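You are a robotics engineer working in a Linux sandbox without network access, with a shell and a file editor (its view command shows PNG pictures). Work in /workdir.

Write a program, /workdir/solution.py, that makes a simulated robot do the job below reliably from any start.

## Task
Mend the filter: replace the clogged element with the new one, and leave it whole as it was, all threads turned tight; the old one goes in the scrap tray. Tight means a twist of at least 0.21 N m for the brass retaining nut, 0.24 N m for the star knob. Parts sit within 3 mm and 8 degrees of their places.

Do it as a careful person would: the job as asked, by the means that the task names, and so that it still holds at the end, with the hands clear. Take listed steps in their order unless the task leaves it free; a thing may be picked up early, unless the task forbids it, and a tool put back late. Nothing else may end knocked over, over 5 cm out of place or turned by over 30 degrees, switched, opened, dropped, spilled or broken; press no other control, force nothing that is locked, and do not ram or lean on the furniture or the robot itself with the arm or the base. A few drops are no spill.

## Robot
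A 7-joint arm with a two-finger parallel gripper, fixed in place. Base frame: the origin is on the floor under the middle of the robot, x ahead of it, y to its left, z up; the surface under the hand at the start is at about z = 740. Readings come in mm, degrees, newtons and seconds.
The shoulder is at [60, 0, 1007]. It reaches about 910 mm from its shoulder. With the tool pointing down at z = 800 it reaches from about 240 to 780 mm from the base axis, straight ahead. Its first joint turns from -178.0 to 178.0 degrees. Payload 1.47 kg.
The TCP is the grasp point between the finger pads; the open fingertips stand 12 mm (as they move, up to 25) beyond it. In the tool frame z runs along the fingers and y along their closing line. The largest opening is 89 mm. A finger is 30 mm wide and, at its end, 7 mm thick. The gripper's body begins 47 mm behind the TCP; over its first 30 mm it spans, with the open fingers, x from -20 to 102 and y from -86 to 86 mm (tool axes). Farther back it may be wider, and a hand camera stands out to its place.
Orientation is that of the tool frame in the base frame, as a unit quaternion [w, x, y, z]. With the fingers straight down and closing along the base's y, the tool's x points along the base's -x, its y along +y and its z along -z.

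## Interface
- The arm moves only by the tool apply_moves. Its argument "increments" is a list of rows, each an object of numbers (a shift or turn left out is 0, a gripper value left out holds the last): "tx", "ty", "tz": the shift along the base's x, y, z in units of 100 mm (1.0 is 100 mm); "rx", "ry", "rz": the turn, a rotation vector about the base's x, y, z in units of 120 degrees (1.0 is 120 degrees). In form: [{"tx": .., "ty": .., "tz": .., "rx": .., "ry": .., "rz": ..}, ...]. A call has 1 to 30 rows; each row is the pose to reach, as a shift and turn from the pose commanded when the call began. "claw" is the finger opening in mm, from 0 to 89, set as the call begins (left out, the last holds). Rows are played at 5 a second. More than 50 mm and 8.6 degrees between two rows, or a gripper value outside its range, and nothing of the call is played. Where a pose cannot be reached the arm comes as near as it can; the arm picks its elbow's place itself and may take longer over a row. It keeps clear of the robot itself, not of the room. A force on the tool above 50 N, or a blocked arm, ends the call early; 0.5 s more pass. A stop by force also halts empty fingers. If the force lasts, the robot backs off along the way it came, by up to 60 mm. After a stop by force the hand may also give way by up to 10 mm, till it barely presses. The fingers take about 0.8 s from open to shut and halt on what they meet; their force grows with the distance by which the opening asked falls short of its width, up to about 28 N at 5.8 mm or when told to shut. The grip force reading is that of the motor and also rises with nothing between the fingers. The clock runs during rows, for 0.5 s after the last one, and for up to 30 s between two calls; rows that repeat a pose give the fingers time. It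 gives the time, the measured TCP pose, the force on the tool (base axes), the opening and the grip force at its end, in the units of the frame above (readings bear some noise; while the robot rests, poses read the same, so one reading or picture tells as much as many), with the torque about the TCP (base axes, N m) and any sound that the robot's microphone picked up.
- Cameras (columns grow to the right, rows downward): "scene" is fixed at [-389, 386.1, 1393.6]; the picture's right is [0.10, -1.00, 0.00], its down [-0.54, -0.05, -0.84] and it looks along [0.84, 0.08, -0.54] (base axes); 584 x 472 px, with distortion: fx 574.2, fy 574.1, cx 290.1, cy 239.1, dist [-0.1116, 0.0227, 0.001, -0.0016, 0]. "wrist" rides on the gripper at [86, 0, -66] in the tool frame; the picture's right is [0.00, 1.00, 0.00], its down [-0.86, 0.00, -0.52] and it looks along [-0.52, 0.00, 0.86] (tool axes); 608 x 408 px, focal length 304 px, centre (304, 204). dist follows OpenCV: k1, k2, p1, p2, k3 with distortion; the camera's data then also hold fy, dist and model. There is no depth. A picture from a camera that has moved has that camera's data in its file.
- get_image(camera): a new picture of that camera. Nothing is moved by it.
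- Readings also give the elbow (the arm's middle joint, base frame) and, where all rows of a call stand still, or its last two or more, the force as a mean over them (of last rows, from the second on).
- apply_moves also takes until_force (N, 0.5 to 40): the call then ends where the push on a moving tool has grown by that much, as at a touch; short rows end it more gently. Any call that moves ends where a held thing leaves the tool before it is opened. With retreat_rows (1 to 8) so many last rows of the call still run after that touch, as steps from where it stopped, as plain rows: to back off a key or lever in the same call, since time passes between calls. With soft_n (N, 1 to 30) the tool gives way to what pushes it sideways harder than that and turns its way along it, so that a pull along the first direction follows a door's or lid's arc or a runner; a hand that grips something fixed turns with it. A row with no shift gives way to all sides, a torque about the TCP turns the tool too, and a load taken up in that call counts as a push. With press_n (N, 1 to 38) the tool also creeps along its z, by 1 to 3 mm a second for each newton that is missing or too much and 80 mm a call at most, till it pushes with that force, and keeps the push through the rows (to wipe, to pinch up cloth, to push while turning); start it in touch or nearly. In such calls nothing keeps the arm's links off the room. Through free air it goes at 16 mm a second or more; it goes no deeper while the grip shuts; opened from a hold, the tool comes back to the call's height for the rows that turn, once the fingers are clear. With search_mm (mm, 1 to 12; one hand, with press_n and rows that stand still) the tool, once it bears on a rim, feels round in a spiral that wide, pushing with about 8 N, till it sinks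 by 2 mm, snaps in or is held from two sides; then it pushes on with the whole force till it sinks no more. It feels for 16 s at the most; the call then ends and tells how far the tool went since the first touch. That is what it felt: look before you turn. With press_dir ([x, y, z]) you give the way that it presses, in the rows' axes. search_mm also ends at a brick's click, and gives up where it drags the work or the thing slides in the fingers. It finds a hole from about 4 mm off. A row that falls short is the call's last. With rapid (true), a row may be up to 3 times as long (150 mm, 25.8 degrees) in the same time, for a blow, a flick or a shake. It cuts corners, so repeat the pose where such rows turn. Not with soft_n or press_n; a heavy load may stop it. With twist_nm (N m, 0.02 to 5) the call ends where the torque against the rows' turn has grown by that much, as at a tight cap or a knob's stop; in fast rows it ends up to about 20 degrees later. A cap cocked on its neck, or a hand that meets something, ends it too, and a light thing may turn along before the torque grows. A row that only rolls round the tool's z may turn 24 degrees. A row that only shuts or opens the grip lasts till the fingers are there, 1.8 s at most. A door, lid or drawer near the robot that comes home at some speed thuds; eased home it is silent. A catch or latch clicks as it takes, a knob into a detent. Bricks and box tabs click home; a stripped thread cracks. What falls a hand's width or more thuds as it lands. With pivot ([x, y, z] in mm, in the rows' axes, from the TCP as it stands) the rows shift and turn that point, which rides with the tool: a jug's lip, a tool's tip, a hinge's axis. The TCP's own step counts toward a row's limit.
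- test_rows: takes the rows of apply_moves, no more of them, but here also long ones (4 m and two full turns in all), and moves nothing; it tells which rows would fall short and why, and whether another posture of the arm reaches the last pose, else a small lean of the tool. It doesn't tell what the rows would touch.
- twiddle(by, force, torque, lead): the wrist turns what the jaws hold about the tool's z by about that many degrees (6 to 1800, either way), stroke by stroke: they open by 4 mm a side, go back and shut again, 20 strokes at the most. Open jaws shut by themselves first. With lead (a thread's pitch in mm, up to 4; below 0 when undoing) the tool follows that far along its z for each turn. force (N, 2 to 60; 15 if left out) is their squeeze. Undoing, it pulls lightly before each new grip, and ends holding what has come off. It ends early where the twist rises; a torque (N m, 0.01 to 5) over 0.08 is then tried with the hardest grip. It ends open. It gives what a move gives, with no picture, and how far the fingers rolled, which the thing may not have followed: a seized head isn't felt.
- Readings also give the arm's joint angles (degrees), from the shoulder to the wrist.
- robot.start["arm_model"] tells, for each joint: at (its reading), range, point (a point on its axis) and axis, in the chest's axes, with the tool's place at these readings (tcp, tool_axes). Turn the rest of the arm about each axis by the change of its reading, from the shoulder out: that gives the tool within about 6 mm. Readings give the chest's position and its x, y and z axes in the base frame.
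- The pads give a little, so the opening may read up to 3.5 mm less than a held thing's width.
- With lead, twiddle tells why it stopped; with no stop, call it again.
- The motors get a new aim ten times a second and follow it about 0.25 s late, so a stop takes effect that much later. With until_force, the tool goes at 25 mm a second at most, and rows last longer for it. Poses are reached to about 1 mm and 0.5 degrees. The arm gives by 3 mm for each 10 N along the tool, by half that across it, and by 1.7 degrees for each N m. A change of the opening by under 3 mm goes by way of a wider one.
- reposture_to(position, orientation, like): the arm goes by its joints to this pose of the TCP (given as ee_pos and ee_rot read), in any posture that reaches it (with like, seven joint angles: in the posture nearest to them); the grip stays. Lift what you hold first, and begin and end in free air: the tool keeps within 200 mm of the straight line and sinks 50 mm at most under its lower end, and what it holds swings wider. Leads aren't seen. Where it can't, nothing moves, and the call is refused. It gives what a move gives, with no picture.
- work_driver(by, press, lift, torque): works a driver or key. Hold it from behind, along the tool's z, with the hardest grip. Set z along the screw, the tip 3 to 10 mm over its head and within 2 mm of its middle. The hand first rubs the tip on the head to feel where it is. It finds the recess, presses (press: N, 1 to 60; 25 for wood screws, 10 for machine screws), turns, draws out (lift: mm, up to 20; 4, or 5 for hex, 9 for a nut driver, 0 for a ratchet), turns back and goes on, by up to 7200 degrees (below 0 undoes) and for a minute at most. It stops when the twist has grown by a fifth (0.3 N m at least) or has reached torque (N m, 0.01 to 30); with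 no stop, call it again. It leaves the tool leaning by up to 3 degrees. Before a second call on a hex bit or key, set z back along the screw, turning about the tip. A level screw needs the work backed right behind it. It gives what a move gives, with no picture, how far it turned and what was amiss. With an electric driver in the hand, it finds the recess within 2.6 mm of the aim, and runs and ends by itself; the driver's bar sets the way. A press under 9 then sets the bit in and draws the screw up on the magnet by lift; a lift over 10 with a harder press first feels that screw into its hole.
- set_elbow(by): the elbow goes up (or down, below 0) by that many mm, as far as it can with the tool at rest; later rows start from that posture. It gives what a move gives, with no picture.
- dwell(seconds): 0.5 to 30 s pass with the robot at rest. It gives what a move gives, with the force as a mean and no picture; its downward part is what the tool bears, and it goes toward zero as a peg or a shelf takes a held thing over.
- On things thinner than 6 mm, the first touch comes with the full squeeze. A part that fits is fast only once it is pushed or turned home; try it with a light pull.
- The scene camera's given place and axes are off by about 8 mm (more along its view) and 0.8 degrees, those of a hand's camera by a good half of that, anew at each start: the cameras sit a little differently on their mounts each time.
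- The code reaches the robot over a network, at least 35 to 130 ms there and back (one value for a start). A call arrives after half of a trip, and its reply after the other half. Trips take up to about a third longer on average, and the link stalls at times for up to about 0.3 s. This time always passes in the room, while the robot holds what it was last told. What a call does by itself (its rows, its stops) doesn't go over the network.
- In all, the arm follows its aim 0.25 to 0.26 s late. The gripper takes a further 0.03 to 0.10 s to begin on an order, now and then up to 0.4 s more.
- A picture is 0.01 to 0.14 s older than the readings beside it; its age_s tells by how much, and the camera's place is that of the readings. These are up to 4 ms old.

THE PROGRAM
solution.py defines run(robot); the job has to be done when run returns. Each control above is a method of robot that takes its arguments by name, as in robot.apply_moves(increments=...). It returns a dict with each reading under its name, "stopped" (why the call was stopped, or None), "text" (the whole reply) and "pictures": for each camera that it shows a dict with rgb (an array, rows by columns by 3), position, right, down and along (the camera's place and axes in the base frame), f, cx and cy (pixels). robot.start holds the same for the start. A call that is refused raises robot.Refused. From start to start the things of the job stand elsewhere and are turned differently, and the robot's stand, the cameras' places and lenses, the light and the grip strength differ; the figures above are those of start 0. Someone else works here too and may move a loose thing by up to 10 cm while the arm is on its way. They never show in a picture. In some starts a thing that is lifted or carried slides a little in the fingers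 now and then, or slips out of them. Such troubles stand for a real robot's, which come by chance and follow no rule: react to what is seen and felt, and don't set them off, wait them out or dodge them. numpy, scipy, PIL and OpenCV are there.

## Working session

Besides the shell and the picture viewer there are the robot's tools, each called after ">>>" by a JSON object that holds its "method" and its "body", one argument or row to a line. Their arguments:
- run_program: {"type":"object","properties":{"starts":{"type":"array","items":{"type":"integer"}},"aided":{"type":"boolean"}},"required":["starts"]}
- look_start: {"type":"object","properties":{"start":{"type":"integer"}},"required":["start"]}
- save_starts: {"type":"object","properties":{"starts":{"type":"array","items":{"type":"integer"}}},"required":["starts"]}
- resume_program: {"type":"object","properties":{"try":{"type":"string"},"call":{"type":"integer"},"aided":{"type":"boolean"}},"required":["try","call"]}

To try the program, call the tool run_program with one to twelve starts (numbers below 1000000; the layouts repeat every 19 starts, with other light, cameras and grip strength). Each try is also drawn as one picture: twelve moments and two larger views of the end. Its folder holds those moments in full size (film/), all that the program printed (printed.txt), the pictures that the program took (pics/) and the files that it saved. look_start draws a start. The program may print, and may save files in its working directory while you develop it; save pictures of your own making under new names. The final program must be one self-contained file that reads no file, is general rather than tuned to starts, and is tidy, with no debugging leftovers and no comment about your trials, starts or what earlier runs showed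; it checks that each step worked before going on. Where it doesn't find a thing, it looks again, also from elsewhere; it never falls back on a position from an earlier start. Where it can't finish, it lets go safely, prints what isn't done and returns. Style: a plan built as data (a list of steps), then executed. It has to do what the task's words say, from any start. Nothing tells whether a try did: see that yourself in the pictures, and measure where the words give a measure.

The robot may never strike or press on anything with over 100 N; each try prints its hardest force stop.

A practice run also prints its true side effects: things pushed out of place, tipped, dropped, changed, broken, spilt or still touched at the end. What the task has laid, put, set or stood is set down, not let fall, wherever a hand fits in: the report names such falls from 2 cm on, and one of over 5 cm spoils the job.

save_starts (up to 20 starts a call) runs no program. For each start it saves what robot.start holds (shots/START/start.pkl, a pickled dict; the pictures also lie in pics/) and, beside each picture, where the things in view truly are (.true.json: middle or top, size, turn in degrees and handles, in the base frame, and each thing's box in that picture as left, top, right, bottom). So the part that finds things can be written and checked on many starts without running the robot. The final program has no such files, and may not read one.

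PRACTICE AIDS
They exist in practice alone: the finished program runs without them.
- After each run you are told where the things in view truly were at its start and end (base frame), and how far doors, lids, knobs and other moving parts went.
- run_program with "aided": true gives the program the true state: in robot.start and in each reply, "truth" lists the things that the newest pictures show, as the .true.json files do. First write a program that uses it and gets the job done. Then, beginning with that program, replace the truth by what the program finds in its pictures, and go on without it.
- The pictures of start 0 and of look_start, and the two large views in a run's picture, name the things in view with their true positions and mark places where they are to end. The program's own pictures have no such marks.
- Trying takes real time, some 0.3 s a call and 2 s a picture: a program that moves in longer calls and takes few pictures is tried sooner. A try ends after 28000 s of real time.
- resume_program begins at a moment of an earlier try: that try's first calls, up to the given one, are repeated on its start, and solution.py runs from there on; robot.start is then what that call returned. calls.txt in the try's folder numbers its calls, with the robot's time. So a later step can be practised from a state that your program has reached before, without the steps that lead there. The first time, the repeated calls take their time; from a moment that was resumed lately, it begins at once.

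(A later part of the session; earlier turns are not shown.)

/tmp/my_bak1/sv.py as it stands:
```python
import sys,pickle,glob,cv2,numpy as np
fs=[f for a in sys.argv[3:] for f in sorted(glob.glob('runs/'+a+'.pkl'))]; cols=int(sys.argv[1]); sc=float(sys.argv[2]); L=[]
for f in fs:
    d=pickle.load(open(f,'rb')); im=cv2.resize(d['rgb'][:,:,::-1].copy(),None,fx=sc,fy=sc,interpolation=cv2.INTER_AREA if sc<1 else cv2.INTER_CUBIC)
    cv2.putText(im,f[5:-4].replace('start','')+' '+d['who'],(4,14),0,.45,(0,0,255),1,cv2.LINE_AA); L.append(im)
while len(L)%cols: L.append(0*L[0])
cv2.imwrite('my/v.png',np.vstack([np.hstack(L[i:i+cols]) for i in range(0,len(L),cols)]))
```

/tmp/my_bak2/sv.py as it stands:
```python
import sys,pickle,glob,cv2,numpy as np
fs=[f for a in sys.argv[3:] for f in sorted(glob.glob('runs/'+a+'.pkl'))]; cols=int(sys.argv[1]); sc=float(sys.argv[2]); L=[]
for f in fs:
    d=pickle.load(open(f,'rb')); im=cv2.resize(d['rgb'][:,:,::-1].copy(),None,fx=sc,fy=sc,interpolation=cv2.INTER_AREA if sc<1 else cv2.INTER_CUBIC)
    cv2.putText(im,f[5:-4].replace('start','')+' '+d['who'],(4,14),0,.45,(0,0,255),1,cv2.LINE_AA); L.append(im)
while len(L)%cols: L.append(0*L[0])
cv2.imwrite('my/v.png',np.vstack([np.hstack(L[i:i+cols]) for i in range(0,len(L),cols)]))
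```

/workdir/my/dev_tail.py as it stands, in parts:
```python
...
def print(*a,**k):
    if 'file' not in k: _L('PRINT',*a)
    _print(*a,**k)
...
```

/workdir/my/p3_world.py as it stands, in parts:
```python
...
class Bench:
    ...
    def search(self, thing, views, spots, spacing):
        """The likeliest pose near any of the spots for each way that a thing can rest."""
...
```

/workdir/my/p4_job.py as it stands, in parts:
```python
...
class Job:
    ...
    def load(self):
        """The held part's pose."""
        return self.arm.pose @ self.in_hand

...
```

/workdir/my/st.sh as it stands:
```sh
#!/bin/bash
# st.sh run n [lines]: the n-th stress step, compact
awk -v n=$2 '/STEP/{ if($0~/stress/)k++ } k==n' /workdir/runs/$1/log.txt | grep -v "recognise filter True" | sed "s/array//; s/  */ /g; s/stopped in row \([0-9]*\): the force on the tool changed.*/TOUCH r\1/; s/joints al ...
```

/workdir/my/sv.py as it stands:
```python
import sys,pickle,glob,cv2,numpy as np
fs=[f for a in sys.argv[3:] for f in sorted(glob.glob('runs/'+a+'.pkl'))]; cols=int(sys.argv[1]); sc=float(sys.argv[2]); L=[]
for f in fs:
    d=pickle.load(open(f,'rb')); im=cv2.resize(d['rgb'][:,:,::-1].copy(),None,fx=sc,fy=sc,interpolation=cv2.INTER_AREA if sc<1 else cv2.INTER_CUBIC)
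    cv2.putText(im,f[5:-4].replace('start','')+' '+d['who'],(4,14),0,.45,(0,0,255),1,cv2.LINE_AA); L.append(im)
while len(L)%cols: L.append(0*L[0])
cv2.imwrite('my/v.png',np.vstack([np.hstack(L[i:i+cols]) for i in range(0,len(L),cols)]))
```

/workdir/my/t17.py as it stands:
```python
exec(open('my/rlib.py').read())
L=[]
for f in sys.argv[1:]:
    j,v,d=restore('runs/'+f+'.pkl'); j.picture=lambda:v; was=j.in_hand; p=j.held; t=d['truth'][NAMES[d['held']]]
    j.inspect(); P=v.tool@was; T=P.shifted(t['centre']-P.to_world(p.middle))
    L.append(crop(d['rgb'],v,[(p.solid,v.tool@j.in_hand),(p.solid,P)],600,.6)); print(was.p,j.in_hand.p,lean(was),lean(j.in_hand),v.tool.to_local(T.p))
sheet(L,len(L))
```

View /workdir/my/v.png

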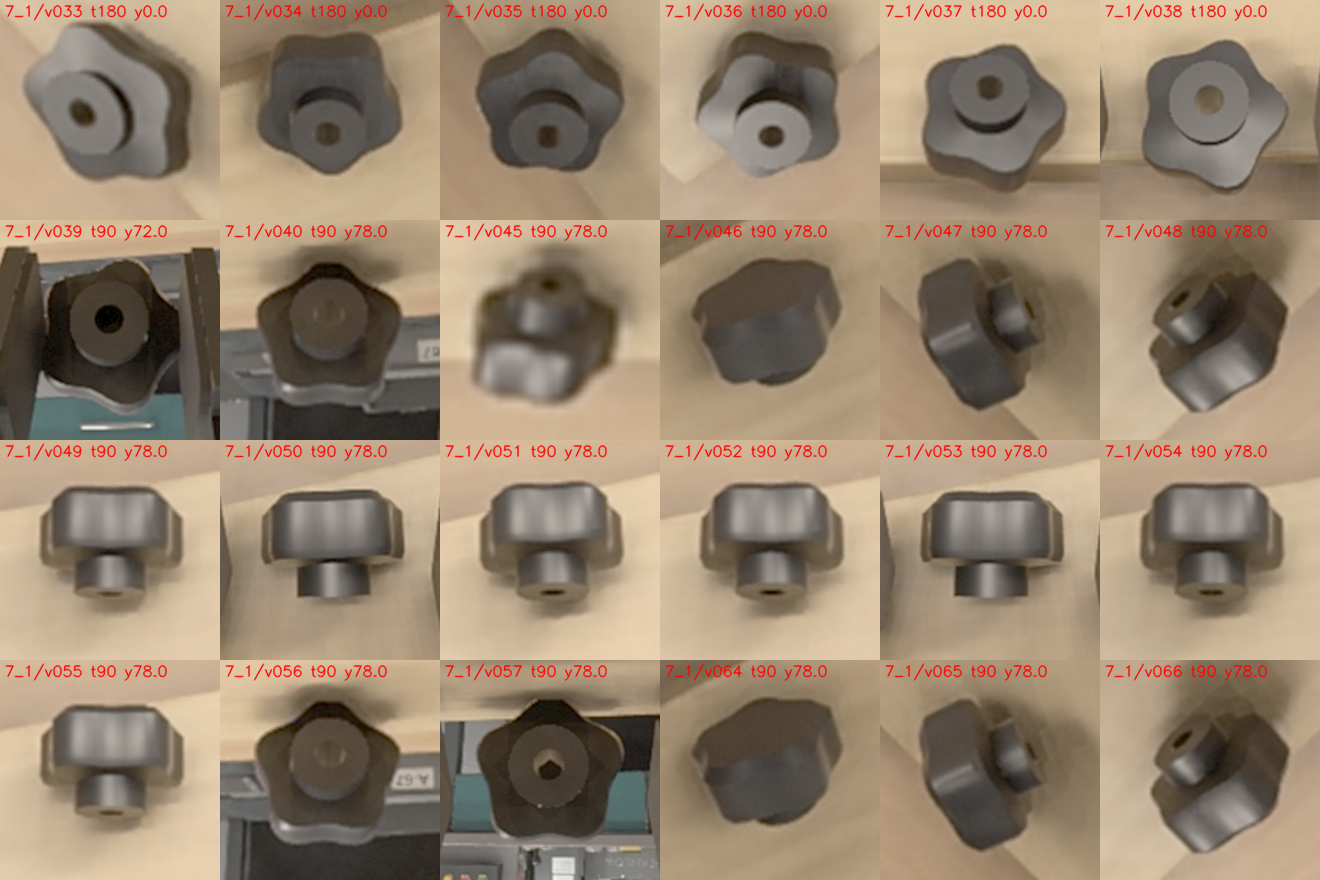

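```bash
cd /workdir && rm -rf /tmp/my_bak3 && cp -r my /tmp/my_bak3 && cat my/ed.py my/t14.py my/t15.py && sed -n '/np.set_print/,$p' my/tlib.py; python3 - <<'E'
import pickle,glob,collections
c=collections.defaultdict(list)
for f in sorted(glob.glob('runs/01[4-8]*/v*.pkl')):
    d=pickle.load(open(f,'rb'))
    for n in ('star knob','brass retaining nut','filter cover','element','clogged element'):
        t=d['truth'].get(n)
        if t and t['tilt']>8: c[(f.split('/')[1],n,t['tilt'],tuple(t['centre']))].append(f[-7:-4])
for k,v in c.items(): print(k,v[0],v[-1],len(v))
E
```

```text
def sub(f,a,b):
    f='/workdir/my/'+{1:'p1_motion',2:'p2_vision',3:'p3_world',4:'p4_job',5:'dev_tail'}[f]+'.py'
    s=open(f).read(); assert s.count(a)==1,(f,s.count(a),a); open(f,'w').write(s.replace(a,b))
def between(f,a,b,new):
    f='/workdir/my/'+{1:'p1_motion',2:'p2_vision',3:'p3_world',4:'p4_job',5:'dev_tail'}[f]+'.py'
    s=open(f).read(); assert s.count(a)==1,(f,s.count(a),a); i=s.index(a); k=s.index(b,i+1) if b else len(s); open(f,'w').write(s[:i]+new+s[k:])
# near recognition on saved events: prior = truth-like stored pose
exec(open('my/rlib.py').read())
import collections
R=collections.defaultdict(list); L=[]
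for run in sys.argv[1:]:
  for run in glob.glob('runs/'+run):
    for f,k in events(run,'recognise'):
        j,v,d=restore(f,True); th=j.things[k]; b=j.bench; t=d['truth'].get(NAMES[k])
        if th.pose is None or t is None: continue
        if k!='tray' and abs(abs(90-th.tilt)-abs(90-t['tilt']))>20: continue
        rod=b.on_rod(th)
        if rod:
            s,p=b.filter.judge(b.search_near(b.filter,v),[v]); b.put(b.filter,p); R['filter'].append((s,level_distance(p.p,t['centre']),f,'filter',p))
        elif k!='tray':
            tl=min(th.tilts,key=lambda x:abs(x-th.tilt)); h=heading(th.pose.axis) if tl%180 else heading(th.pose.R[:,0]); th.pose=b.resting(th,np.array([[*th.centre[:2],h]]),tl)[0]
        s,p=th.judge((b.search_rod if rod else b.search_near)(th,v),[v]); c=p.to_world(th.middle)
        R[k+'_rod'*int(rod)].append((s,level_distance(c,t['centre']),f,k,p))
for k,r in sorted(R.items()):
    print(k,len(r),'score',np.percentile([x[0] for x in r],[0,5,25,50]),'err',np.percentile([x[1] for x in r],[50,90,100]))
for s,e,f,k,p in sorted(sum(R.values(),[]),key=lambda x:x[0])[:24]:
    j,v,d=restore(f,True); L.append(label(crop(d['rgb'],v,[(j.things[k].solid,p)],240),f"{f[7:-4].replace('start','')} {k} {s:.2f} e{e:.1f}"))
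sheet(L,6)
# in-hand measurement on saved events
exec(open('my/rlib.py').read())
for run in sys.argv[1:]:
  for run in sorted(glob.glob('runs/'+run)):
    out=[]
    for f,k in events(run,'inspect'):
        j,v,d=restore(f); j.picture=lambda:v; t=d['truth'].get(NAMES[k]); p=j.held; was=j.in_hand
        if t is None: continue
        try: j.inspect()
        except Trouble as e: out.append(f'{f[-8:-4]} {k} TROUBLE'); continue
        P=v.tool@j.in_hand; e=v.tool.R.T@(P.to_world(p.middle)-t['centre'])
        out.append(f"{k} d{np.linalg.norm(j.in_hand.p-was.p):.0f} {e.round(1)} {min(abs(angle_between(P.axis,UP)-t['tilt']),abs(180-angle_between(P.axis,UP)-t['tilt'])):.0f}°".replace('  ',' '))
    print(run[5:],' | '.join(out))
np.set_printoptions(precision=2,suppress=True,linewidth=170)
def draw(im,view,solid,pose,sc,col=(0,255,0)):
    which,px,n,l=solid.contour(view,view.camera.inverse()@pose)
    for p,m in zip(px,n):
        t=m[::-1]*[1,-1]*1.0
        cv2.line(im,tuple((((p-t)+.5)*sc*16-8).astype(int)),tuple((((p+t)+.5)*sc*16-8).astype(int)),col,1,cv2.LINE_AA,4)
    return px
def crop(rgb,view,items,size=400,gamma=.7):
    px=np.concatenate([s.contour(view,view.camera.inverse()@p)[1] for s,p in items]); px=np.clip(px,0,[607,407]); c=(px.min(0)+px.max(0))/2; w=(px.max(0)-px.min(0)).max()/2+14
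    sc=size/2/w
    im=cv2.resize((255*(rgb[:,:,::-1]/255.)**gamma).astype(np.uint8),None,fx=sc,fy=sc,interpolation=cv2.INTER_CUBIC)
    for (s,p),col in zip(items,[(0,255,0),(0,0,255),(255,0,255),(255,255,0)]*3): draw(im,view,s,p,sc,col)
    return cv2.getRectSubPix(im,(size,size),tuple(map(float,(c*sc).round()+.5)))
def sheet(L,cols,name='my/v.png'):
    L=list(L)
    while len(L)%cols: L.append(np.zeros_like(L[0]))
    cv2.imwrite(name,np.vstack([np.hstack(L[i:i+cols]) for i in range(0,len(L),cols)]))
('014_start2', 'element', 90, (328.0, 691.0, 760.0)) 001 027 27
('014_start2', 'element', 90, (159.0, 439.0, 796.0)) 028 028 1
('014_start2', 'element', 90, (158.0, 440.0, 777.0)) 029 116 4
('014_start2', 'element', 90, (158.0, 440.0, 798.0)) 032 032 1
('014_start2', 'element', 90, (157.0, 440.0, 777.0)) 033 110 33
('014_start2', 'element', 90, (158.0, 441.0, 797.0)) 036 115 2
('014_start2', 'element', 90, (156.0, 440.0, 777.0)) 037 094 6
('014_start2', 'element', 90, (158.0, 439.0, 798.0)) 040 040 1
('014_start2', 'element', 90, (156.0, 439.0, 797.0)) 044 063 2
('014_start2', 'element', 90, (157.0, 441.0, 798.0)) 048 079 2
('014_start2', 'element', 90, (159.0, 431.0, 777.0)) 052 054 3
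('014_start2', 'element', 90, (157.0, 440.0, 798.0)) 055 055 1
('014_start2', 'element', 90, (157.0, 441.0, 777.0)) 056 058 3
('014_start2', 'element', 90, (156.0, 439.0, 798.0)) 059 059 1
('014_start2', 'element', 90, (158.0, 439.0, 777.0)) 064 066 3
('014_start2', 'element', 90, (156.0, 440.0, 798.0)) 067 099 2
('014_start2', 'element', 90, (157.0, 439.0, 798.0)) 071 071 1
('014_start2', 'element', 90, (157.0, 440.0, 797.0)) 075 095 3
('014_start2', 'element', 90, (157.0, 439.0, 778.0)) 080 082 3
('014_start2', 'element', 90, (157.0, 440.0, 778.0)) 084 086 3
('014_start2', 'element', 90, (158.0, 440.0, 797.0)) 087 111 2
('014_start2', 'element', 90, (157.0, 441.0, 799.0)) 091 091 1
('014_start2', 'element', 90, (157.0, 439.0, 777.0)) 096 102 6
('014_start2', 'element', 90, (157.0, 440.0, 799.0)) 103 103 1
('014_start2', 'element', 90, (157.0, 439.0, 797.0)) 107 107 1
('014_start2', 'element', 90, (157.0, 438.0, 777.0)) 112 114 3
('015_start10', 'element', 90, (217.0, 804.0, 759.0)) 001 033 33
('015_start10', 'element', 180, (93.0, 660.0, 805.0)) 034 034 1
('015_start10', 'element', 180, (96.0, 659.0, 786.0)) 035 037 3
('015_start10', 'element', 180, (169.0, 524.0, 941.0)) 038 038 1
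('015_start10', 'element', 180, (169.0, 523.0, 824.0)) 039 058 20
('015_start2', 'element', 90, (328.0, 691.0, 760.0)) 001 030 30
('015_start2', 'brass retaining nut', 180, (391.0, 422.0, 766.0)) 018 020 3
('015_start2', 'brass retaining nut', 180, (436.0, 436.0, 787.0)) 021 021 1
('015_start2', 'brass retaining nut', 180, (437.0, 436.0, 766.0)) 022 039 9
('015_start2', 'element', 180, (157.0, 441.0, 805.0)) 031 031 1
('015_start2', 'element', 180, (157.0, 443.0, 815.0)) 032 032 1
('015_start2', 'element', 180, (157.0, 446.0, 786.0)) 033 035 3
('015_start2', 'element', 180, (310.0, 381.0, 942.0)) 036 036 1
('015_start2', 'element', 180, (311.0, 382.0, 824.0)) 037 049 13
('015_start2', 'brass retaining nut', 180, (418.0, 448.0, 766.0)) 040 042 3
('015_start2', 'brass retaining nut', 180, (439.0, 438.0, 785.0)) 043 043 1
('015_start2', 'brass retaining nut', 180, (439.0, 438.0, 766.0)) 044 046 3
('015_start2', 'brass retaining nut', 180, (314.0, 380.0, 923.0)) 047 047 1
('015_start2', 'brass retaining nut', 180, (311.0, 382.0, 860.0)) 048 049 2
('016_start2', 'element', 90, (328.0, 691.0, 760.0)) 001 037 37
('016_start2', 'element', 160, (152.0, 421.0, 812.0)) 038 038 1
('016_start2', 'element', 180, (157.0, 437.0, 786.0)) 039 041 3
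('016_start2', 'element', 179, (310.0, 381.0, 942.0)) 042 043 2
('016_start2', 'element', 180, (311.0, 382.0, 824.0)) 044 045 2
('016_start2', 'element', 180, (311.0, 381.0, 824.0)) 046 079 34
('016_start7', 'star knob', 41, (333.0, 415.0, 772.0)) 019 024 6
('016_start7', 'star knob', 40, (336.0, 404.0, 797.0)) 025 025 1
('016_start7', 'star knob', 40, (334.0, 407.0, 772.0)) 026 207 182
('017_start1', 'star knob', 180, (319.0, 430.0, 769.0)) 033 038 6
('017_start1', 'star knob', 90, (351.0, 325.0, 800.0)) 039 039 1
('017_start1', 'star knob', 90, (331.0, 324.0, 775.0)) 040 078 39
('017_start1', 'star knob', 180, (349.0, 326.0, 800.0)) 079 079 1
('017_start1', 'star knob', 180, (349.0, 326.0, 769.0)) 080 086 7
('017_start1', 'star knob', 90, (350.0, 324.0, 799.0)) 087 087 1
('017_start1', 'star knob', 90, (330.0, 324.0, 775.0)) 088 111 24
('017_start1', 'star knob', 180, (350.0, 326.0, 802.0)) 112 112 1
('017_start1', 'star knob', 180, (350.0, 326.0, 769.0)) 113 119 7
('017_start1', 'star knob', 90, (351.0, 325.0, 799.0)) 120 144 2
('017_start1', 'star knob', 90, (352.0, 330.0, 775.0)) 121 131 11
('017_start1', 'star knob', 180, (349.0, 324.0, 804.0)) 132 132 1
('017_start1', 'star knob', 180, (349.0, 324.0, 769.0)) 133 135 3
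('017_start1', 'star knob', 152, (348.0, 323.0, 796.0)) 136 136 1
('017_start1', 'star knob', 180, (348.0, 325.0, 769.0)) 137 143 7
('017_start1', 'star knob', 90, (335.0, 335.0, 775.0)) 145 180 36
('017_start1', 'star knob', 90, (330.0, 334.0, 775.0)) 181 388 208
('017_start1', 'star knob', 16, (340.0, 329.0, 771.0)) 389 390 2
('017_start5', 'filter cover', 90, (428.0, -36.0, 787.0)) 061 066 6
('017_start5', 'filter cover', 90, (373.0, -99.0, 812.0)) 067 067 1
('017_start5', 'filter cover', 90, (371.0, -99.0, 787.0)) 068 070 3
('017_start5', 'star knob', 180, (413.0, 161.0, 781.0)) 275 311 37
('017_start5', 'star knob', 180, (407.0, 158.0, 781.0)) 312 350 39
('017_start5', 'brass retaining nut', 180, (393.0, 222.0, 766.0)) 312 317 6
('017_start5', 'brass retaining nut', 90, (373.0, 226.0, 799.0)) 318 318 1
('017_start5', 'brass retaining nut', 90, (373.0, 225.0, 773.0)) 319 325 7
('017_start9', 'star knob', 180, (325.0, 405.0, 769.0)) 039 044 6
('017_start9', 'star knob', 91, (303.0, 334.0, 795.0)) 045 045 1
('017_start9', 'star knob', 180, (71.0, 83.0, 151.0)) 046 521 267
('017_start9', 'filter cover', 90, (158.0, 551.0, 787.0)) 164 172 8
('017_start9', 'brass retaining nut', 180, (337.0, 372.0, 766.0)) 403 403 1
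('017_start9', 'brass retaining nut', 90, (317.0, 352.0, 800.0)) 405 405 1
('017_start9', 'brass retaining nut', 90, (319.0, 352.0, 773.0)) 406 409 4
('017_start9', 'brass retaining nut', 180, (236.0, 307.0, 748.0)) 424 521 48
('018_start10', 'element', 90, (217.0, 804.0, 759.0)) 001 035 35
('018_start10', 'element', 180, (295.0, 331.0, 810.0)) 036 036 1
('018_start10', 'element', 180, (299.0, 332.0, 786.0)) 037 043 7
('018_start10', 'element', 180, (169.0, 522.0, 941.0)) 044 045 2
('018_start10', 'element', 180, (170.0, 523.0, 824.0)) 046 074 29
('018_start10', 'element', 180, (170.0, 522.0, 824.0)) 075 079 5
```

```bash
cd /workdir && my/st.sh 017_start9 1 32 220; echo; my/st.sh 017_start9 6 50 220; cat runs/017_start9/printed.txt | uniq -c; cat runs/017_start5/printed.txt | uniq -c
```

```text
[228] ==== STEP stress knob
[229] grasp knob [334.6 334.1 785.4] wrist -1 lean 0
[231] v35 rec knob True (0.79, 0) err [ 0.6 0.4 -0.1] tilt 0.0/0 [149.7 -67.9 0. ] 
[231] grasp knob [334.6 334.4 785.4] wrist 0 lean 0
[234] v36 rec knob True (0.82, 0) err [ 0.4 -0.1 -0.1] tilt 0.0/0 [149.9 -68.3 0. ] 
[238] v37 inspect knob 0.96 [-0.4, -0. , 27.8]), -0.2 -> [-0.8 -0. 27.7] -0.2 err [ 0.6 -0.3 -0.6] tilt 0.1/2 gap 34.4
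[240] OVER ROD knob 2
[243] DROPPED knob
[244] PRINT stress knob: the star knob slipped out of the fingers
[248] v39 guess1 knob 0.7 [(0.63, 0), (0.7, 40), (0.59, 90), (0.7, 180), (0.04, 0)] err [-0. 0.8 -0.1] tilt 180.0/180 [ 93. -24. 12.]
[255] v42 guess3 knob 0.65 [(0.29, 0), (0.45, 40), (0.25, 90), (0.65, 180)] err [-0.7 0.3 -0.1] tilt 180.0/180 [ 93. -25. 12.]
[256] grasp knob [331.2 397.1 787.5] wrist -74 lean 130
[259] v43 rec knob True (0.66, 180) err [-1. 0.6 -0.1] tilt 180.0/180 [ 92.1 -24.6 23. ] 
[259] grasp knob [330.9 397.4 787.5] wrist -74 lean 130
[262] v44 rec knob True (0.69, 180) err [-0.8 0.4 -0.1] tilt 180.0/180 [ 92.4 -24.6 23. ] 
[264] rest [125. -90. 0.] -75 90
[266] v45 inspect knob 0.63 [ 1.6, 0.1, 12.7]), 130.1 -> [-11.5 -0. 18.1] 161.9 err [ 5.9 -7.3 1.8] tilt 121.6/91 gap 34.1
[266] rest [125. -90. 0.] 60 180
[266] rest [125. -90. 0.] 60 180
[267]  {} [304.3, 337.0, 926.9] F [-0.1, 0.4, -0.4] T 0.01 gap 0.0 | stopped in row 25: the held thing left the tool; the commanded pose is now the measured one | 
[267] PRINT stress knob: the star knob slipped out of the fingers
[271] v46 guess1 knob 0.42 [(0.39, 0), (0.28, 40), (0.42, 90), (0.39, 180), (0.0, 0)] err [251. 389.2 633.4] tilt 90.0/180 [44. 21. 27.]
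[278] v49 guess3 knob 0.29 [(0.25, 0), (0.27, 40), (0.29, 90), (0.21, 180), (0.3, 36), (0.3, 36), (0.29, 93), (0.23, 129)] err [254.6 387.9 633.4] tilt 90.0/180 [47. 23. 27.]
[280] v50 guess1 knob 0.55 [(0.55, 0), (0.43, 40), (0.39, 90), (0.33, 180), (0.06, 0)] err [219.2 418.9 711.9] tilt 0.0/180 [ 0. 20. 106.]
[286] v53 guess3 knob 0.22 [(0.17, 0), (0.2, 40), (0.19, 90), (0.15, 180), (0.04, 0), (0.03, 0), (0.05, 0), (0.2, 26), (0.25, 31), (0.3, 102), (0.19, 172), (0.04, 0), (0.05, 37), (0.05, 0)] no truth [ 9. 48. 27.]
[288] v54 guess1 knob 0.45 [(0.24, 0), (0.45, 40), (0.41, 90), (0.25, 180), (0.0, 0)] err [151.7 420.5 630.4] tilt 40.0/180 [-49. -26. 24.]
[294] v57 guess3 knob 0.33 [(0.22, 0), (0.33, 40), (0.28, 90), (0.21, 180), (0.36, 31), (0.36, 44), (0.35, 81), (0.23, 174)] no truth [-52. -25. 24.]
[296] v58 guess1 knob 0.45 [(0.28, 0), (0.26, 40), (0.45, 90), (0.2, 180), (0.0, 0)] no truth [14. 47. 27.]
[302] v61 guess3 knob 0.25 [(0.14, 0), (0.0, 40), (0.25, 90), (0.16, 180), (0.3, 38), (0.21, 67), (0.27, 117), (0.21, 162)] no truth [48. 50. 27.]
[304] v62 guess1 knob 0.42 [(0.38, 0), (0.42, 40), (0.35, 90), (0.21, 180), (0.23, 0)] err [185.4 455.1 630.4] tilt 40.0/180 [-49. 22. 24.]
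[311] v65 guess3 knob 0.28 [(0.26, 0), (0.28, 40), (0.26, 90), (0.19, 180), (0.28, 12), (0.3, 31), (0.22, 116), (0.24, 159)] err [187.8 459.3 630.4] tilt 40.0/180 [-50. 27. 24.]
[313] v66 guess1 knob 0.44 [(0.32, 0), (0.44, 40), (0.37, 90), (0.27, 180), (0.21, 0)] err [569.3 261.3 602.4] tilt 40.0/180 [360. 154. -4.]

[1476] ==== STEP stress nut
[1477] grasp nut [317.2 351.4 785.9] wrist -1 lean 0
[1479] v420 rec nut True (0.91, 0) err [ 0.2 0.6 -0.1] tilt 0.0/0 [125.2 -67.8 0. ] 
[1479] grasp nut [317.2 351.6 785.9] wrist -6 lean 0
[1482] v421 rec nut True (0.88, 0) no truth [124.9 -68.3 0. ] 
[1486] v422 inspect nut 0.95 [-0.6, 0. , 27.8]), -0.1 -> [-0.9 -0.1 27.8] 0.0 err [ 0.3 0.2 -0.9] tilt 0.1/0 gap 32.1
[1488] OVER ROD nut 0
[1491] DROPPED nut
[1492] PRINT stress nut: the retaining nut slipped out of the fingers
[1496] v424 guess1 nut 0.75 [(0.75, 0), (0.57, 90), (0.7, 180), (0.01, 0)] err [ 2. 2.2 -0.1] tilt 0.0/180 [ 99. -154. -10.]
[1503] v427 guess3 nut 0.77 [(0.51, 0), (0.26, 90), (0.77, 180)] no truth [ 99. -157. -10.]
[1504] grasp nut [241.1 310.9 771. ] wrist 23 lean -150
[1506] v428 rec nut True (0.46, 180) err [-0.2 0.4 -0.1] tilt 180.0/180 [ 98.3 -156.5 -1. ] 
[1506] grasp nut [240.9 312.2 771. ] wrist 16 lean -150
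[1509] v429 rec nut False (0.07, 180) err [-0.2 0.4 -0.1] tilt 180.0/180 [ 98.3 -156.5 -1. ] 
[1511] v430 rec nut True (0.45, 180) no truth [ 98.8 -157. -1. ] 
[1511] grasp nut [241. 311.2 771. ] wrist 19 lean -150
[1513] v431 rec nut True (0.46, 180) err [-0.3 0.1 -0.1] tilt 180.0/180 [ 98.5 -156.7 -1. ] 
[1513] grasp nut [240.9 311.9 771. ] wrist 17 lean -150
[1516] v432 rec nut False (0.09, 180) err [-0.3 0.1 -0.1] tilt 180.0/180 [ 98.5 -156.7 -1. ] 
[1518] v433 rec nut True (0.46, 180) err [-0.5 -0.3 -0.1] tilt 180.0/180 [ 98.6 -157.1 -1. ] 
[1518] grasp nut [240.6 311.5 771. ] wrist 17 lean -150
[1520] v434 rec nut True (0.44, 180) no truth [ 98.5 -156.4 -1. ] 
[1520] grasp nut [241.4 311.7 771. ] wrist 21 lean -150
[1523] v435 rec nut False (0.09, 180) err [-0. 0.3 -0.1] tilt 180.0/180 [ 98.5 -156.4 -1. ] 
[1525] v436 rec nut True (0.45, 180) err [-0.2 -0.1 -0.1] tilt 180.0/180 [ 98.6 -156.8 -1. ] 
[1525] grasp nut [241.3 311.2 771. ] wrist 23 lean -150
[1527] v437 rec nut True (0.45, 180) no truth [ 98.5 -156.5 -1. ] 
[1527] grasp nut [241.2 311.8 771. ] wrist 19 lean -150
[1530] v438 rec nut False (0.08, 180) err [-0.1 0.2 -0.1] tilt 180.0/180 [ 98.5 -156.5 -1. ] 
[1532] v439 rec nut True (0.44, 180) no truth [ 98.4 -156.1 -1. ] 
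[1532] grasp nut [241.7 311.8 771. ] wrist 22 lean -150
[1534] v440 rec nut True (0.46, 180) err [-0.2 0.3 -0.1] tilt 180.0/180 [ 98.4 -156.6 -1. ] 
[1534] grasp nut [241.4 311.4 771. ] wrist 24 lean -150
[1537] v441 rec nut False (0.1, 180) err [-0.2 0.3 -0.1] tilt 180.0/180 [ 98.4 -156.6 -1. ] 
[1539] v442 rec nut True (0.45, 180) no truth [ 98.6 -156.7 -1. ] 
[1539] PRINT stress nut: the fingers do not get round the retaining nut
[1543] grasp nut [240.8 312. 771. ] wrist 14 lean -150
[1545] v443 rec nut True (0.44, 180) err [-0.6 -0.2 -0.1] tilt 180.0/180 [ 98.5 -157.1 -1. ] 
[1545] grasp nut [240.9 311.2 771. ] wrist 21 lean -150
[1548] v444 rec nut False (0.09, 180) no truth [ 98.5 -157.1 -1. ] 
[1550] v445 rec nut True (0.45, 180) err [-0.2 0.1 -0.1] tilt 180.0/180 [ 98.5 -156.7 -1. ] 
[1550] grasp nut [240.5 312.3 771. ] wrist 12 lean -150
[1552] v446 rec nut False (0.35, 180) err [-0.2 0.1 -0.1] tilt 180.0/180 [ 98.5 -156.7 -1. ] 
[1553] v447 guess1 nut 0.33 [(0.3, 0), (0.13, 90), (0.33, 180), (0.0, 0)] no truth [ 98. -161. -10.]
[1556] v448 guess1 nut 0.67 [(0.67, 0), (0.63, 90), (0.63, 180), (0.0, 0)] err [ 2.3 0.7 -0.1] tilt 0.0/180 [ 100. -154. -10.]
[1562] v451 guess3 nut 0.77 [(0.55, 0), (0.32, 90), (0.77, 180)] err [-0.4 -0.3 -0.1] tilt 180.0/180 [ 99. -157. -10.]
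[1562] grasp nut [240.3 311.9 771. ] wrist 12 lean -150
[1563] grasp nut [240.3 311.9 771. ] wrist 12 lean -150
[1565] v452 rec nut True (0.45, 180) err [-0.8 -0.5 -0.1] tilt 180.0/180 [ 98.5 -157.6 -1. ] 
      1 unscrew the retaining nut: the retaining nut slipped out of the fingers
      2 stress knob: the star knob slipped out of the fingers
      4 stress knob: the star knob is nowhere to be seen
      1 stress nut: the retaining nut slipped out of the fingers
      1 stress cover: the cover slipped out of the fingers
      1 stress cover: the fingers do not get round the cover
      6 stress new: the new element does not get in line with the fingers
      3 stress nut: the retaining nut slipped out of the fingers
      5 stress nut: the fingers do not get round the retaining nut
      1 [('knob', False, 994), ('nut', True, 81), ('cover', True, 196), ('new', False, 936), ('nut', True, 146), ('nut', False, 434)]
      1 stress knob: the star knob slipped out of the fingers
      1 stress nut: the retaining nut slipped out of the fingers
      1 stress cover: the cover slipped out of the fingers
      6 stress new: the new element does not get in line with the fingers
      1 stress knob: the star knob slipped out of the fingers
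      5 stress knob: the star knob lies where the hand cannot get at it
      2 stress nut: the retaining nut slipped out of the fingers
      1 [('knob', True, 79), ('nut', True, 76), ('cover', True, 135), ('new', False, 927), ('knob', False, 351), ('nut', True, 147), ('nut', True, 85)]
```

```bash
cd /workdir && my/st.sh 017_start9 3 60 200; echo; my/st.sh 017_start5 6 40 200; python3 my/sv.py 3 0.7 '017_start5/v27[6-8]' '017_start9/v42[79]' '017_start9/v428'
```

```text
[531] ==== STEP stress cover
[532] grasp cover [103.9 562.6 837.4] wrist 1 lean 0
[534] v160 rec cover True (0.82, 0) err [-0.2 0.3 -0.6] tilt 0.1/0 [-174.6 -67.7 0. ] 
[534] grasp cover [103.8 562.3 837.4] wrist -4 lean 0
[537] v161 rec cover True (0.91, 0) err [-0.3 0. -0.6] tilt 0.1/0 [-174.5 -67.9 0. ] 
[541] v162 inspect cover 0.59 [-0.6, 0.1, 81. ]), -0.0 -> [ 0.1 -0.2 74.8] 1.3 err [-0.1 -0.8 30.8] tilt 1.3/0 gap 58.2
[543] OVER ROD cover None
[546] DROPPED cover
[547] PRINT stress cover: the cover slipped out of the fingers
[551] v164 guess1 cover 0.89 [(0.19, 0), (0.89, 90), (0.12, 180), (0.04, 0)] err [ 1. -0.4 -0.6] tilt 90.0/90 [-127. -37. 29.]
[558] v167 guess3 cover 0.92 [(0.07, 0), (0.92, 90), (0.11, 180)] err [ 0.7 0. -0.6] tilt 90.0/90 [-128. -37. 29.]
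[559] grasp cover [136.3 566.1 797.2] wrist -64 lean -50
[562] v168 rec cover True (0.81, 90) err [ 1.4 -1. -0.6] tilt 90.0/90 [-82.1 -29.7 29. ] 
[562] grasp cover [137.2 565.3 797.2] wrist -63 lean -50
[565] v169 rec cover True (0.58, 90) err [-1.2 -2.9 -0.6] tilt 90.0/90 [-82.2 -36.4 29. ] 
[567] v170 rec cover True (0.8, 90) err [ 1.4 -1.1 -0.6] tilt 90.0/90 [-82. -29.5 29. ] 
[567] grasp cover [137.2 565.1 797.2] wrist -63 lean -50
[569] v171 rec cover True (0.8, 90) no truth [-82.1 -29.6 29. ] 
[569] grasp cover [137.1 565.2 797.2] wrist -63 lean -50
[572] v172 rec cover True (0.65, 90) err [ 0. -2.5 -0.6] tilt 90.0/90 [-81.7 -34.3 29. ] 
[574] rest [-175. -68. 0.] 0 0
[576] v173 inspect cover 0.87 [-48.1, -4. , 54.4]), -49.9 -> [-47.8 -4.6 54.4] -49.9 err [-2.2 0.4 -0.6] tilt 3.5/0 gap 57.7
[576] rest [-175. -68. 0.] 0 0
[578]  {uf: 3} [104.6, 552.2, 829.2] F [-0.5, -0.5, -0.2] T 0.01 gap 57.7 | TOUCH r6
[581] v174 rec cover True (0.68, 3) err [-2.3 2.4 -0.6] tilt 3.5/0 [-178.9 -66.2 0.1] 
[582] grasp cover [104.6 563.4 837.4] wrist 0 lean 2
[584] v175 rec cover True (0.59, 3) err [-1. 2.2 -0.6] tilt 3.5/0 [-177.3 -63.9 0.1] 
[584] grasp cover [105.2 561.8 837.3] wrist -1 lean -2
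[587] v176 rec cover True (0.57, 3) err [-0.6 -1.6 -0.6] tilt 3.5/0 [-174.2 -66.1 0.1] 
[589] v177 rec cover True (0.62, 3) no truth [-174.5 -61.8 0.1] 
[589] grasp cover [105.6 561.9 837.3] wrist 7 lean -2
[591] v178 rec cover True (0.64, 3) no truth [-174.1 -62. 0.1] 
[591] grasp cover [105.8 561.5 837.3] wrist -2 lean -2
[594] v179 rec cover True (0.58, 3) no truth [-173.9 -66. 0.1] 
[596] v180 rec cover True (0.58, 3) no truth [-175.6 -62.5 0.1] 
[596] grasp cover [105.4 561.7 837.3] wrist 5 lean -2
[598] v181 rec cover True (0.59, 3) err [ 0.1 1.9 -0.6] tilt 3.5/0 [-175.2 -62.5 0.1] 
[598] grasp cover [105.6 561.4 837.3] wrist -4 lean -2
[601] v182 rec cover True (0.61, 3) no truth [-173.8 -66.1 0.1] 
[603] v183 rec cover True (0.62, 3) no truth [-174.7 -62.3 0.1] 
[603] grasp cover [105.5 561.6 837.3] wrist -1 lean -2
[605] v184 rec cover True (0.63, 3) no truth [-172.4 -62.1 0.1] 
[605] grasp cover [105.9 562.8 837.4] wrist -8 lean 2
[608] v185 rec cover True (0.63, 3) err [-0.9 -0.9 -0.6] tilt 3.5/0 [-173.6 -65.1 0.1] 
[610] v186 rec cover True (0.62, 3) no truth [-176.1 -62.9 0.1] 
[610] grasp cover [105.1 561.7 837.3] wrist 6 lean -2
[612] v187 rec cover True (0.64, 3) err [ 0.8 1.7 -0.6] tilt 3.5/0 [-173.6 -61.9 0.1] 
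[612] grasp cover [105.9 561.6 837.3] wrist -1 lean -2
[615] v188 rec cover True (0.59, 3) err [-0.9 -1.6 -0.6] tilt 3.5/0 [-173.7 -65.8 0.1] 
[617] v189 rec cover True (0.63, 3) err [ 1.1 1.1 -0.6] tilt 3.5/0 [-172.3 -62.2 0.1] 
[617] PRINT stress cover: the fingers do not get round the cover
[621] grasp cover [106. 562.4 837.4] wrist -6 lean 2
[623] v190 rec cover True (0.62, 3) no truth [-173.5 -61.9 0.1] 
[623] grasp cover [105.7 561.7 837.3] wrist 6 lean -2
[626] v191 rec cover True (0.61, 3) err [-1.3 -1.5 -0.6] tilt 3.5/0 [-173.6 -65.8 0.1] 
[628] v192 rec cover True (0.65, 3) no truth [-173.1 -62.3 0.1] 
[628] grasp cover [105.5 561.2 837.3] wrist 7 lean -2
[630] v193 rec cover True (0.62, 3) err [ 1.2 0.2 -0.6] tilt 3.5/0 [-170.6 -63.2 0.1] 
[630] grasp cover [106. 562. 837.4] wrist -7 lean 0
[633] v194 rec cover True (0.51, 3) no truth [-172.5 -64.6 0.1] 

[1229] ==== STEP stress nut
[1230] grasp nut [372.9 325.8 786.4] wrist -1 lean 0
[1232] v308 rec nut True (0.88, 0) err [-0.1 0.3 0.4] tilt 0.0/0 [-225.7 -68.3 0. ] 
[1232] grasp nut [372.9 326.3 786.4] wrist 4 lean 0
[1235] v309 rec nut True (0.93, 0) err [-0.4 -0.3 0.4] tilt 0.0/0 [-225.1 -68.6 0. ] 
[1239] v310 inspect nut 0.96 [-0.8, -0. , 28.5]), 0.0 -> [-1.3 0.1 28.5] 0.1 err [ 0.7 -0.2 0.4] tilt 0.1/1 gap 31.1
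[1241] OVER ROD nut 1
[1244] DROPPED nut
[1245] PRINT stress nut: the retaining nut slipped out of the fingers
[1249] v312 guess1 nut 0.83 [(0.83, 0), (0.54, 90), (0.77, 180), (0.0, 0)] err [1.3 1.4 0.4] tilt 0.0/180 [-123. -46. 8.]
[1256] v315 guess3 nut 0.78 [(0.4, 0), (0.29, 90), (0.78, 180)] err [-0.2 0.2 0.4] tilt 180.0/180 [-122. -48. 8.]
[1257] grasp nut [381.7 227.2 786.2] wrist 60 lean 120
[1259] v316 rec nut True (0.79, 180) err [-0.3 0.1 0.4] tilt 180.0/180 [-121.5 -48. 17. ] 
[1259] grasp nut [381.3 226.2 786.2] wrist 55 lean 120
[1262] v317 rec nut True (0.78, 180) err [-0.1 -0. 0.4] tilt 180.0/180 [-121.5 -47.7 17. ] 
[1264] rest [-125. -68. 0.] 60 90
[1266] v318 inspect nut 0.89 [-3.8, 0.1, 16.7]), 120.1 -> [-4.5 0.2 16.8] 120.1 err [-1.1 -0.1 0.2] tilt 90.1/90 gap 30.9
[1266] rest [-125. -68. 0.] 60 90
[1268]  {uf: 3} [391.5, 216.9, 787.1] F [-0.1, -0.9, 0.7] T 0.02 gap 30.9 | TOUCH r5
[1271] v319 rec nut False (0.61, 90) err [-0.3 0.6 0.9] tilt 90.0/90 [-121.5 -60.2 16. ] 
[1272] v320 guess1 nut 0.72 [(0.51, 0), (0.72, 90), (0.48, 180), (0.0, 0)] err [-2.7 1.4 0.9] tilt 90.0/90 [-126. -70. 16.]
[1280] v323 guess3 nut 0.74 [(0.26, 0), (0.74, 90), (0.18, 180)] err [0.6 0.1 0.9] tilt 90.0/90 [-124. -67. 16.]
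[1281] grasp nut [352.5 234.5 786.2] wrist 63 lean 30
[1283] v324 rec nut True (0.95, 90) err [ 0.4 -0.1 0.9] tilt 90.0/90 [-120.8 -59.5 16. ] 
[1283] grasp nut [352.4 234.4 786.2] wrist 63 lean 30
[1286] v325 rec nut True (0.87, 90) err [ 0.2 -0.1 0.9] tilt 90.0/90 [-120.9 -59.7 16. ] 
[1288] rest [-125. -68. 0.] 0 0
[1290] v326 inspect nut 0.74 [ 4.8, -0.1, 33.2]), 30.2 -> [-7.6 -0.6 53.1] 41.9 err [-17.5 -12.1 -10.3] tilt 12.0/1 gap 31.2
[1290] rest [-125. -68. 0.] 0 0
[1292]  {uf: 3} [406.3, 249.5, 797.7] F [0.4, 0.7, -1.2] T -0.03 gap 31.2 | TOUCH r3
[1295] v327 rec nut True (0.72, 0) err [1.3 0.6 0.4] tilt 0.3/0 [-139. -48.5 0. ] 
[1296] grasp nut [392.3 239.6 786.4] wrist 0 lean 0
[1298] v328 rec nut True (0.83, 0) err [ 0.1 -0.4 0.4] tilt 0.3/0 [-138.1 -49.6 0. ] 
[1298] grasp nut [391.2 238.6 786.4] wrist 3 lean 0
[1301] v329 rec nut True (0.85, 0) err [-0.3 -0.7 0.4] tilt 0.3/0 [-137.8 -50.1 0. ] 
[1305] v330 inspect nut 0.96 [ 0.3, -0. , 28.9]), -0.2 -> [-0.1 0.1 29. ] -0.2 err [ 0.3 -0.7 -0.4] tilt 0.1/1 gap 31.2
[1307] OVER ROD nut 1
[1307] rest [-125. -68. 0.] 0 0
[1309] v332 inspect nut 0.94 [-0.1, 0.1, 29. ]), -0.2 -> [-0. 0.1 28.9] -0.1 err [-0.1 0.1 -0.6] tilt 0.2/1 gap 31.2
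[1309] rest [-125. -68. 0.] 0 0
```

View /workdir/my/v.png

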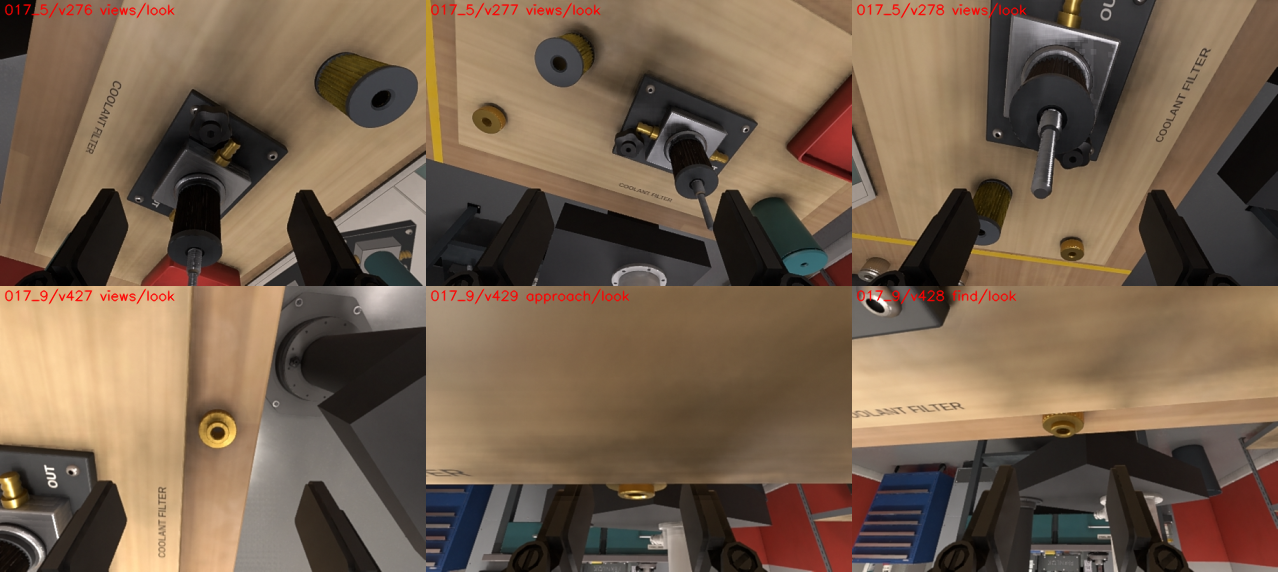

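```bash
cd /workdir && python3 my/t17.py 017_start9/v162 017_start5/v326 017_start9/v045 && cp my/v.png my/v1.png && python3 my/sv.py 2 1 '017_start9/v16[1-3]' '017_start5/v326'; python3 - <<'E'
import pickle
for v in (161,162,163):
    d=pickle.load(open(f'runs/017_start9/v{v}.pkl','rb')); print(d['p'],d['gap'],d['truth'].get('filter cover'),d['who'])
tr=pickle.load(open('runs/017_start9/trace.pkl','rb'))
import re
t0=[float(re.search(r' t(\d+)\]',l)[1]) for l in open('runs/017_start9/log.txt') if 'v162 inspect' in l][0]
for t in tr:
    if t0-14<t[0]<t0+8: print(t[0],t[1],t[2],t[4],t[5],t[6],t[7],(t[9] or '')[:60])
E
```

```text
[-0.57  0.07 80.96] [ 0.07 -0.15 74.77] -0.007524785518891394 1.2796558922402201 [ -0.41   0.43 105.6 ]
[ 4.84 -0.06 33.23] [-7.64 -0.57 53.06] 30.2004909643431 41.891556543133234 [ 4.28 -0.16 34.57]
[ 1.59  0.07 12.69] [-11.46  -0.05  18.12] 130.13495689319893 161.9039821710079 [ 2.09  0.   17.  ]
[103.6 562.6 838.2] 75.5 {'name': 'filter cover', 'centre': [104.0, 562.0, 803.0], 'size': [58.0, 58.0, 90.0], 'yaw': -26.0, 'tilt': 0, 'foot_top_z': [758.0, 848.0]} approach/look
[274.4 485.9 994.6] 58.2 {'name': 'filter cover', 'centre': [275.0, 486.0, 934.0], 'size': [58.0, 58.0, 90.0], 'yaw': 17.0, 'tilt': 0, 'foot_top_z': [888.0, 979.0]} inspect
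[274.4 485.9 994.6] 58.2 None find/look
1477.2 {} [104.4, 562.5, 897.8] [0.2, 0.7, -0.5] [-0.01, 0.02, -0.01] 75.5 0.0 
1478.5 {} [104.7, 562.7, 883.0] [-0.2, -0.4, -0.2] [0.07, 0.03, 0.0] 75.5 0.1 
1481.2 {'until_force': 5} [103.6, 562.6, 838.2] [0.2, 0.2, 0.1] [-0.01, 0.02, -0.02] 75.5 0.0 
1483.3 {'claw': 0.0} [103.9, 562.6, 838.4] [0.2, -0.6, -0.7] [-0.01, 0.03, -0.01] 58.2 26.9 
1484.9 {'until_force': 12} [103.4, 561.8, 864.0] [-0.3, 1.0, 0.2] [0.05, 0.06, -0.01] 58.2 9.6 
1489.2 {} [274.4, 485.9, 994.6] [0.2, -0.6, -0.7] [-0.01, -0.02, -0.03] 58.2 27.7 
1490.8 {} [274.1, 487.5, 988.9] [0.5, 0.2, -1.3] [-0.01, 0.02, 0.0] 58.2 27.6 
1494.3 {} [213.8, 532.5, 988.4] [0.5, 0.0, -1.3] [0.01, 0.02, 0.03] 58.2 27.9 
1495.6 {'claw': 70.0} [201.2, 543.3, 988.0] [-0.3, -0.1, -0.5] [-0.01, 0.0, -0.01] 70.3 0.0 
1496.9 {'claw': 0.0} [200.8, 543.3, 988.0] [0.1, -0.2, -0.4] [-0.02, -0.02, -0.01] 0.2 23.0 
```

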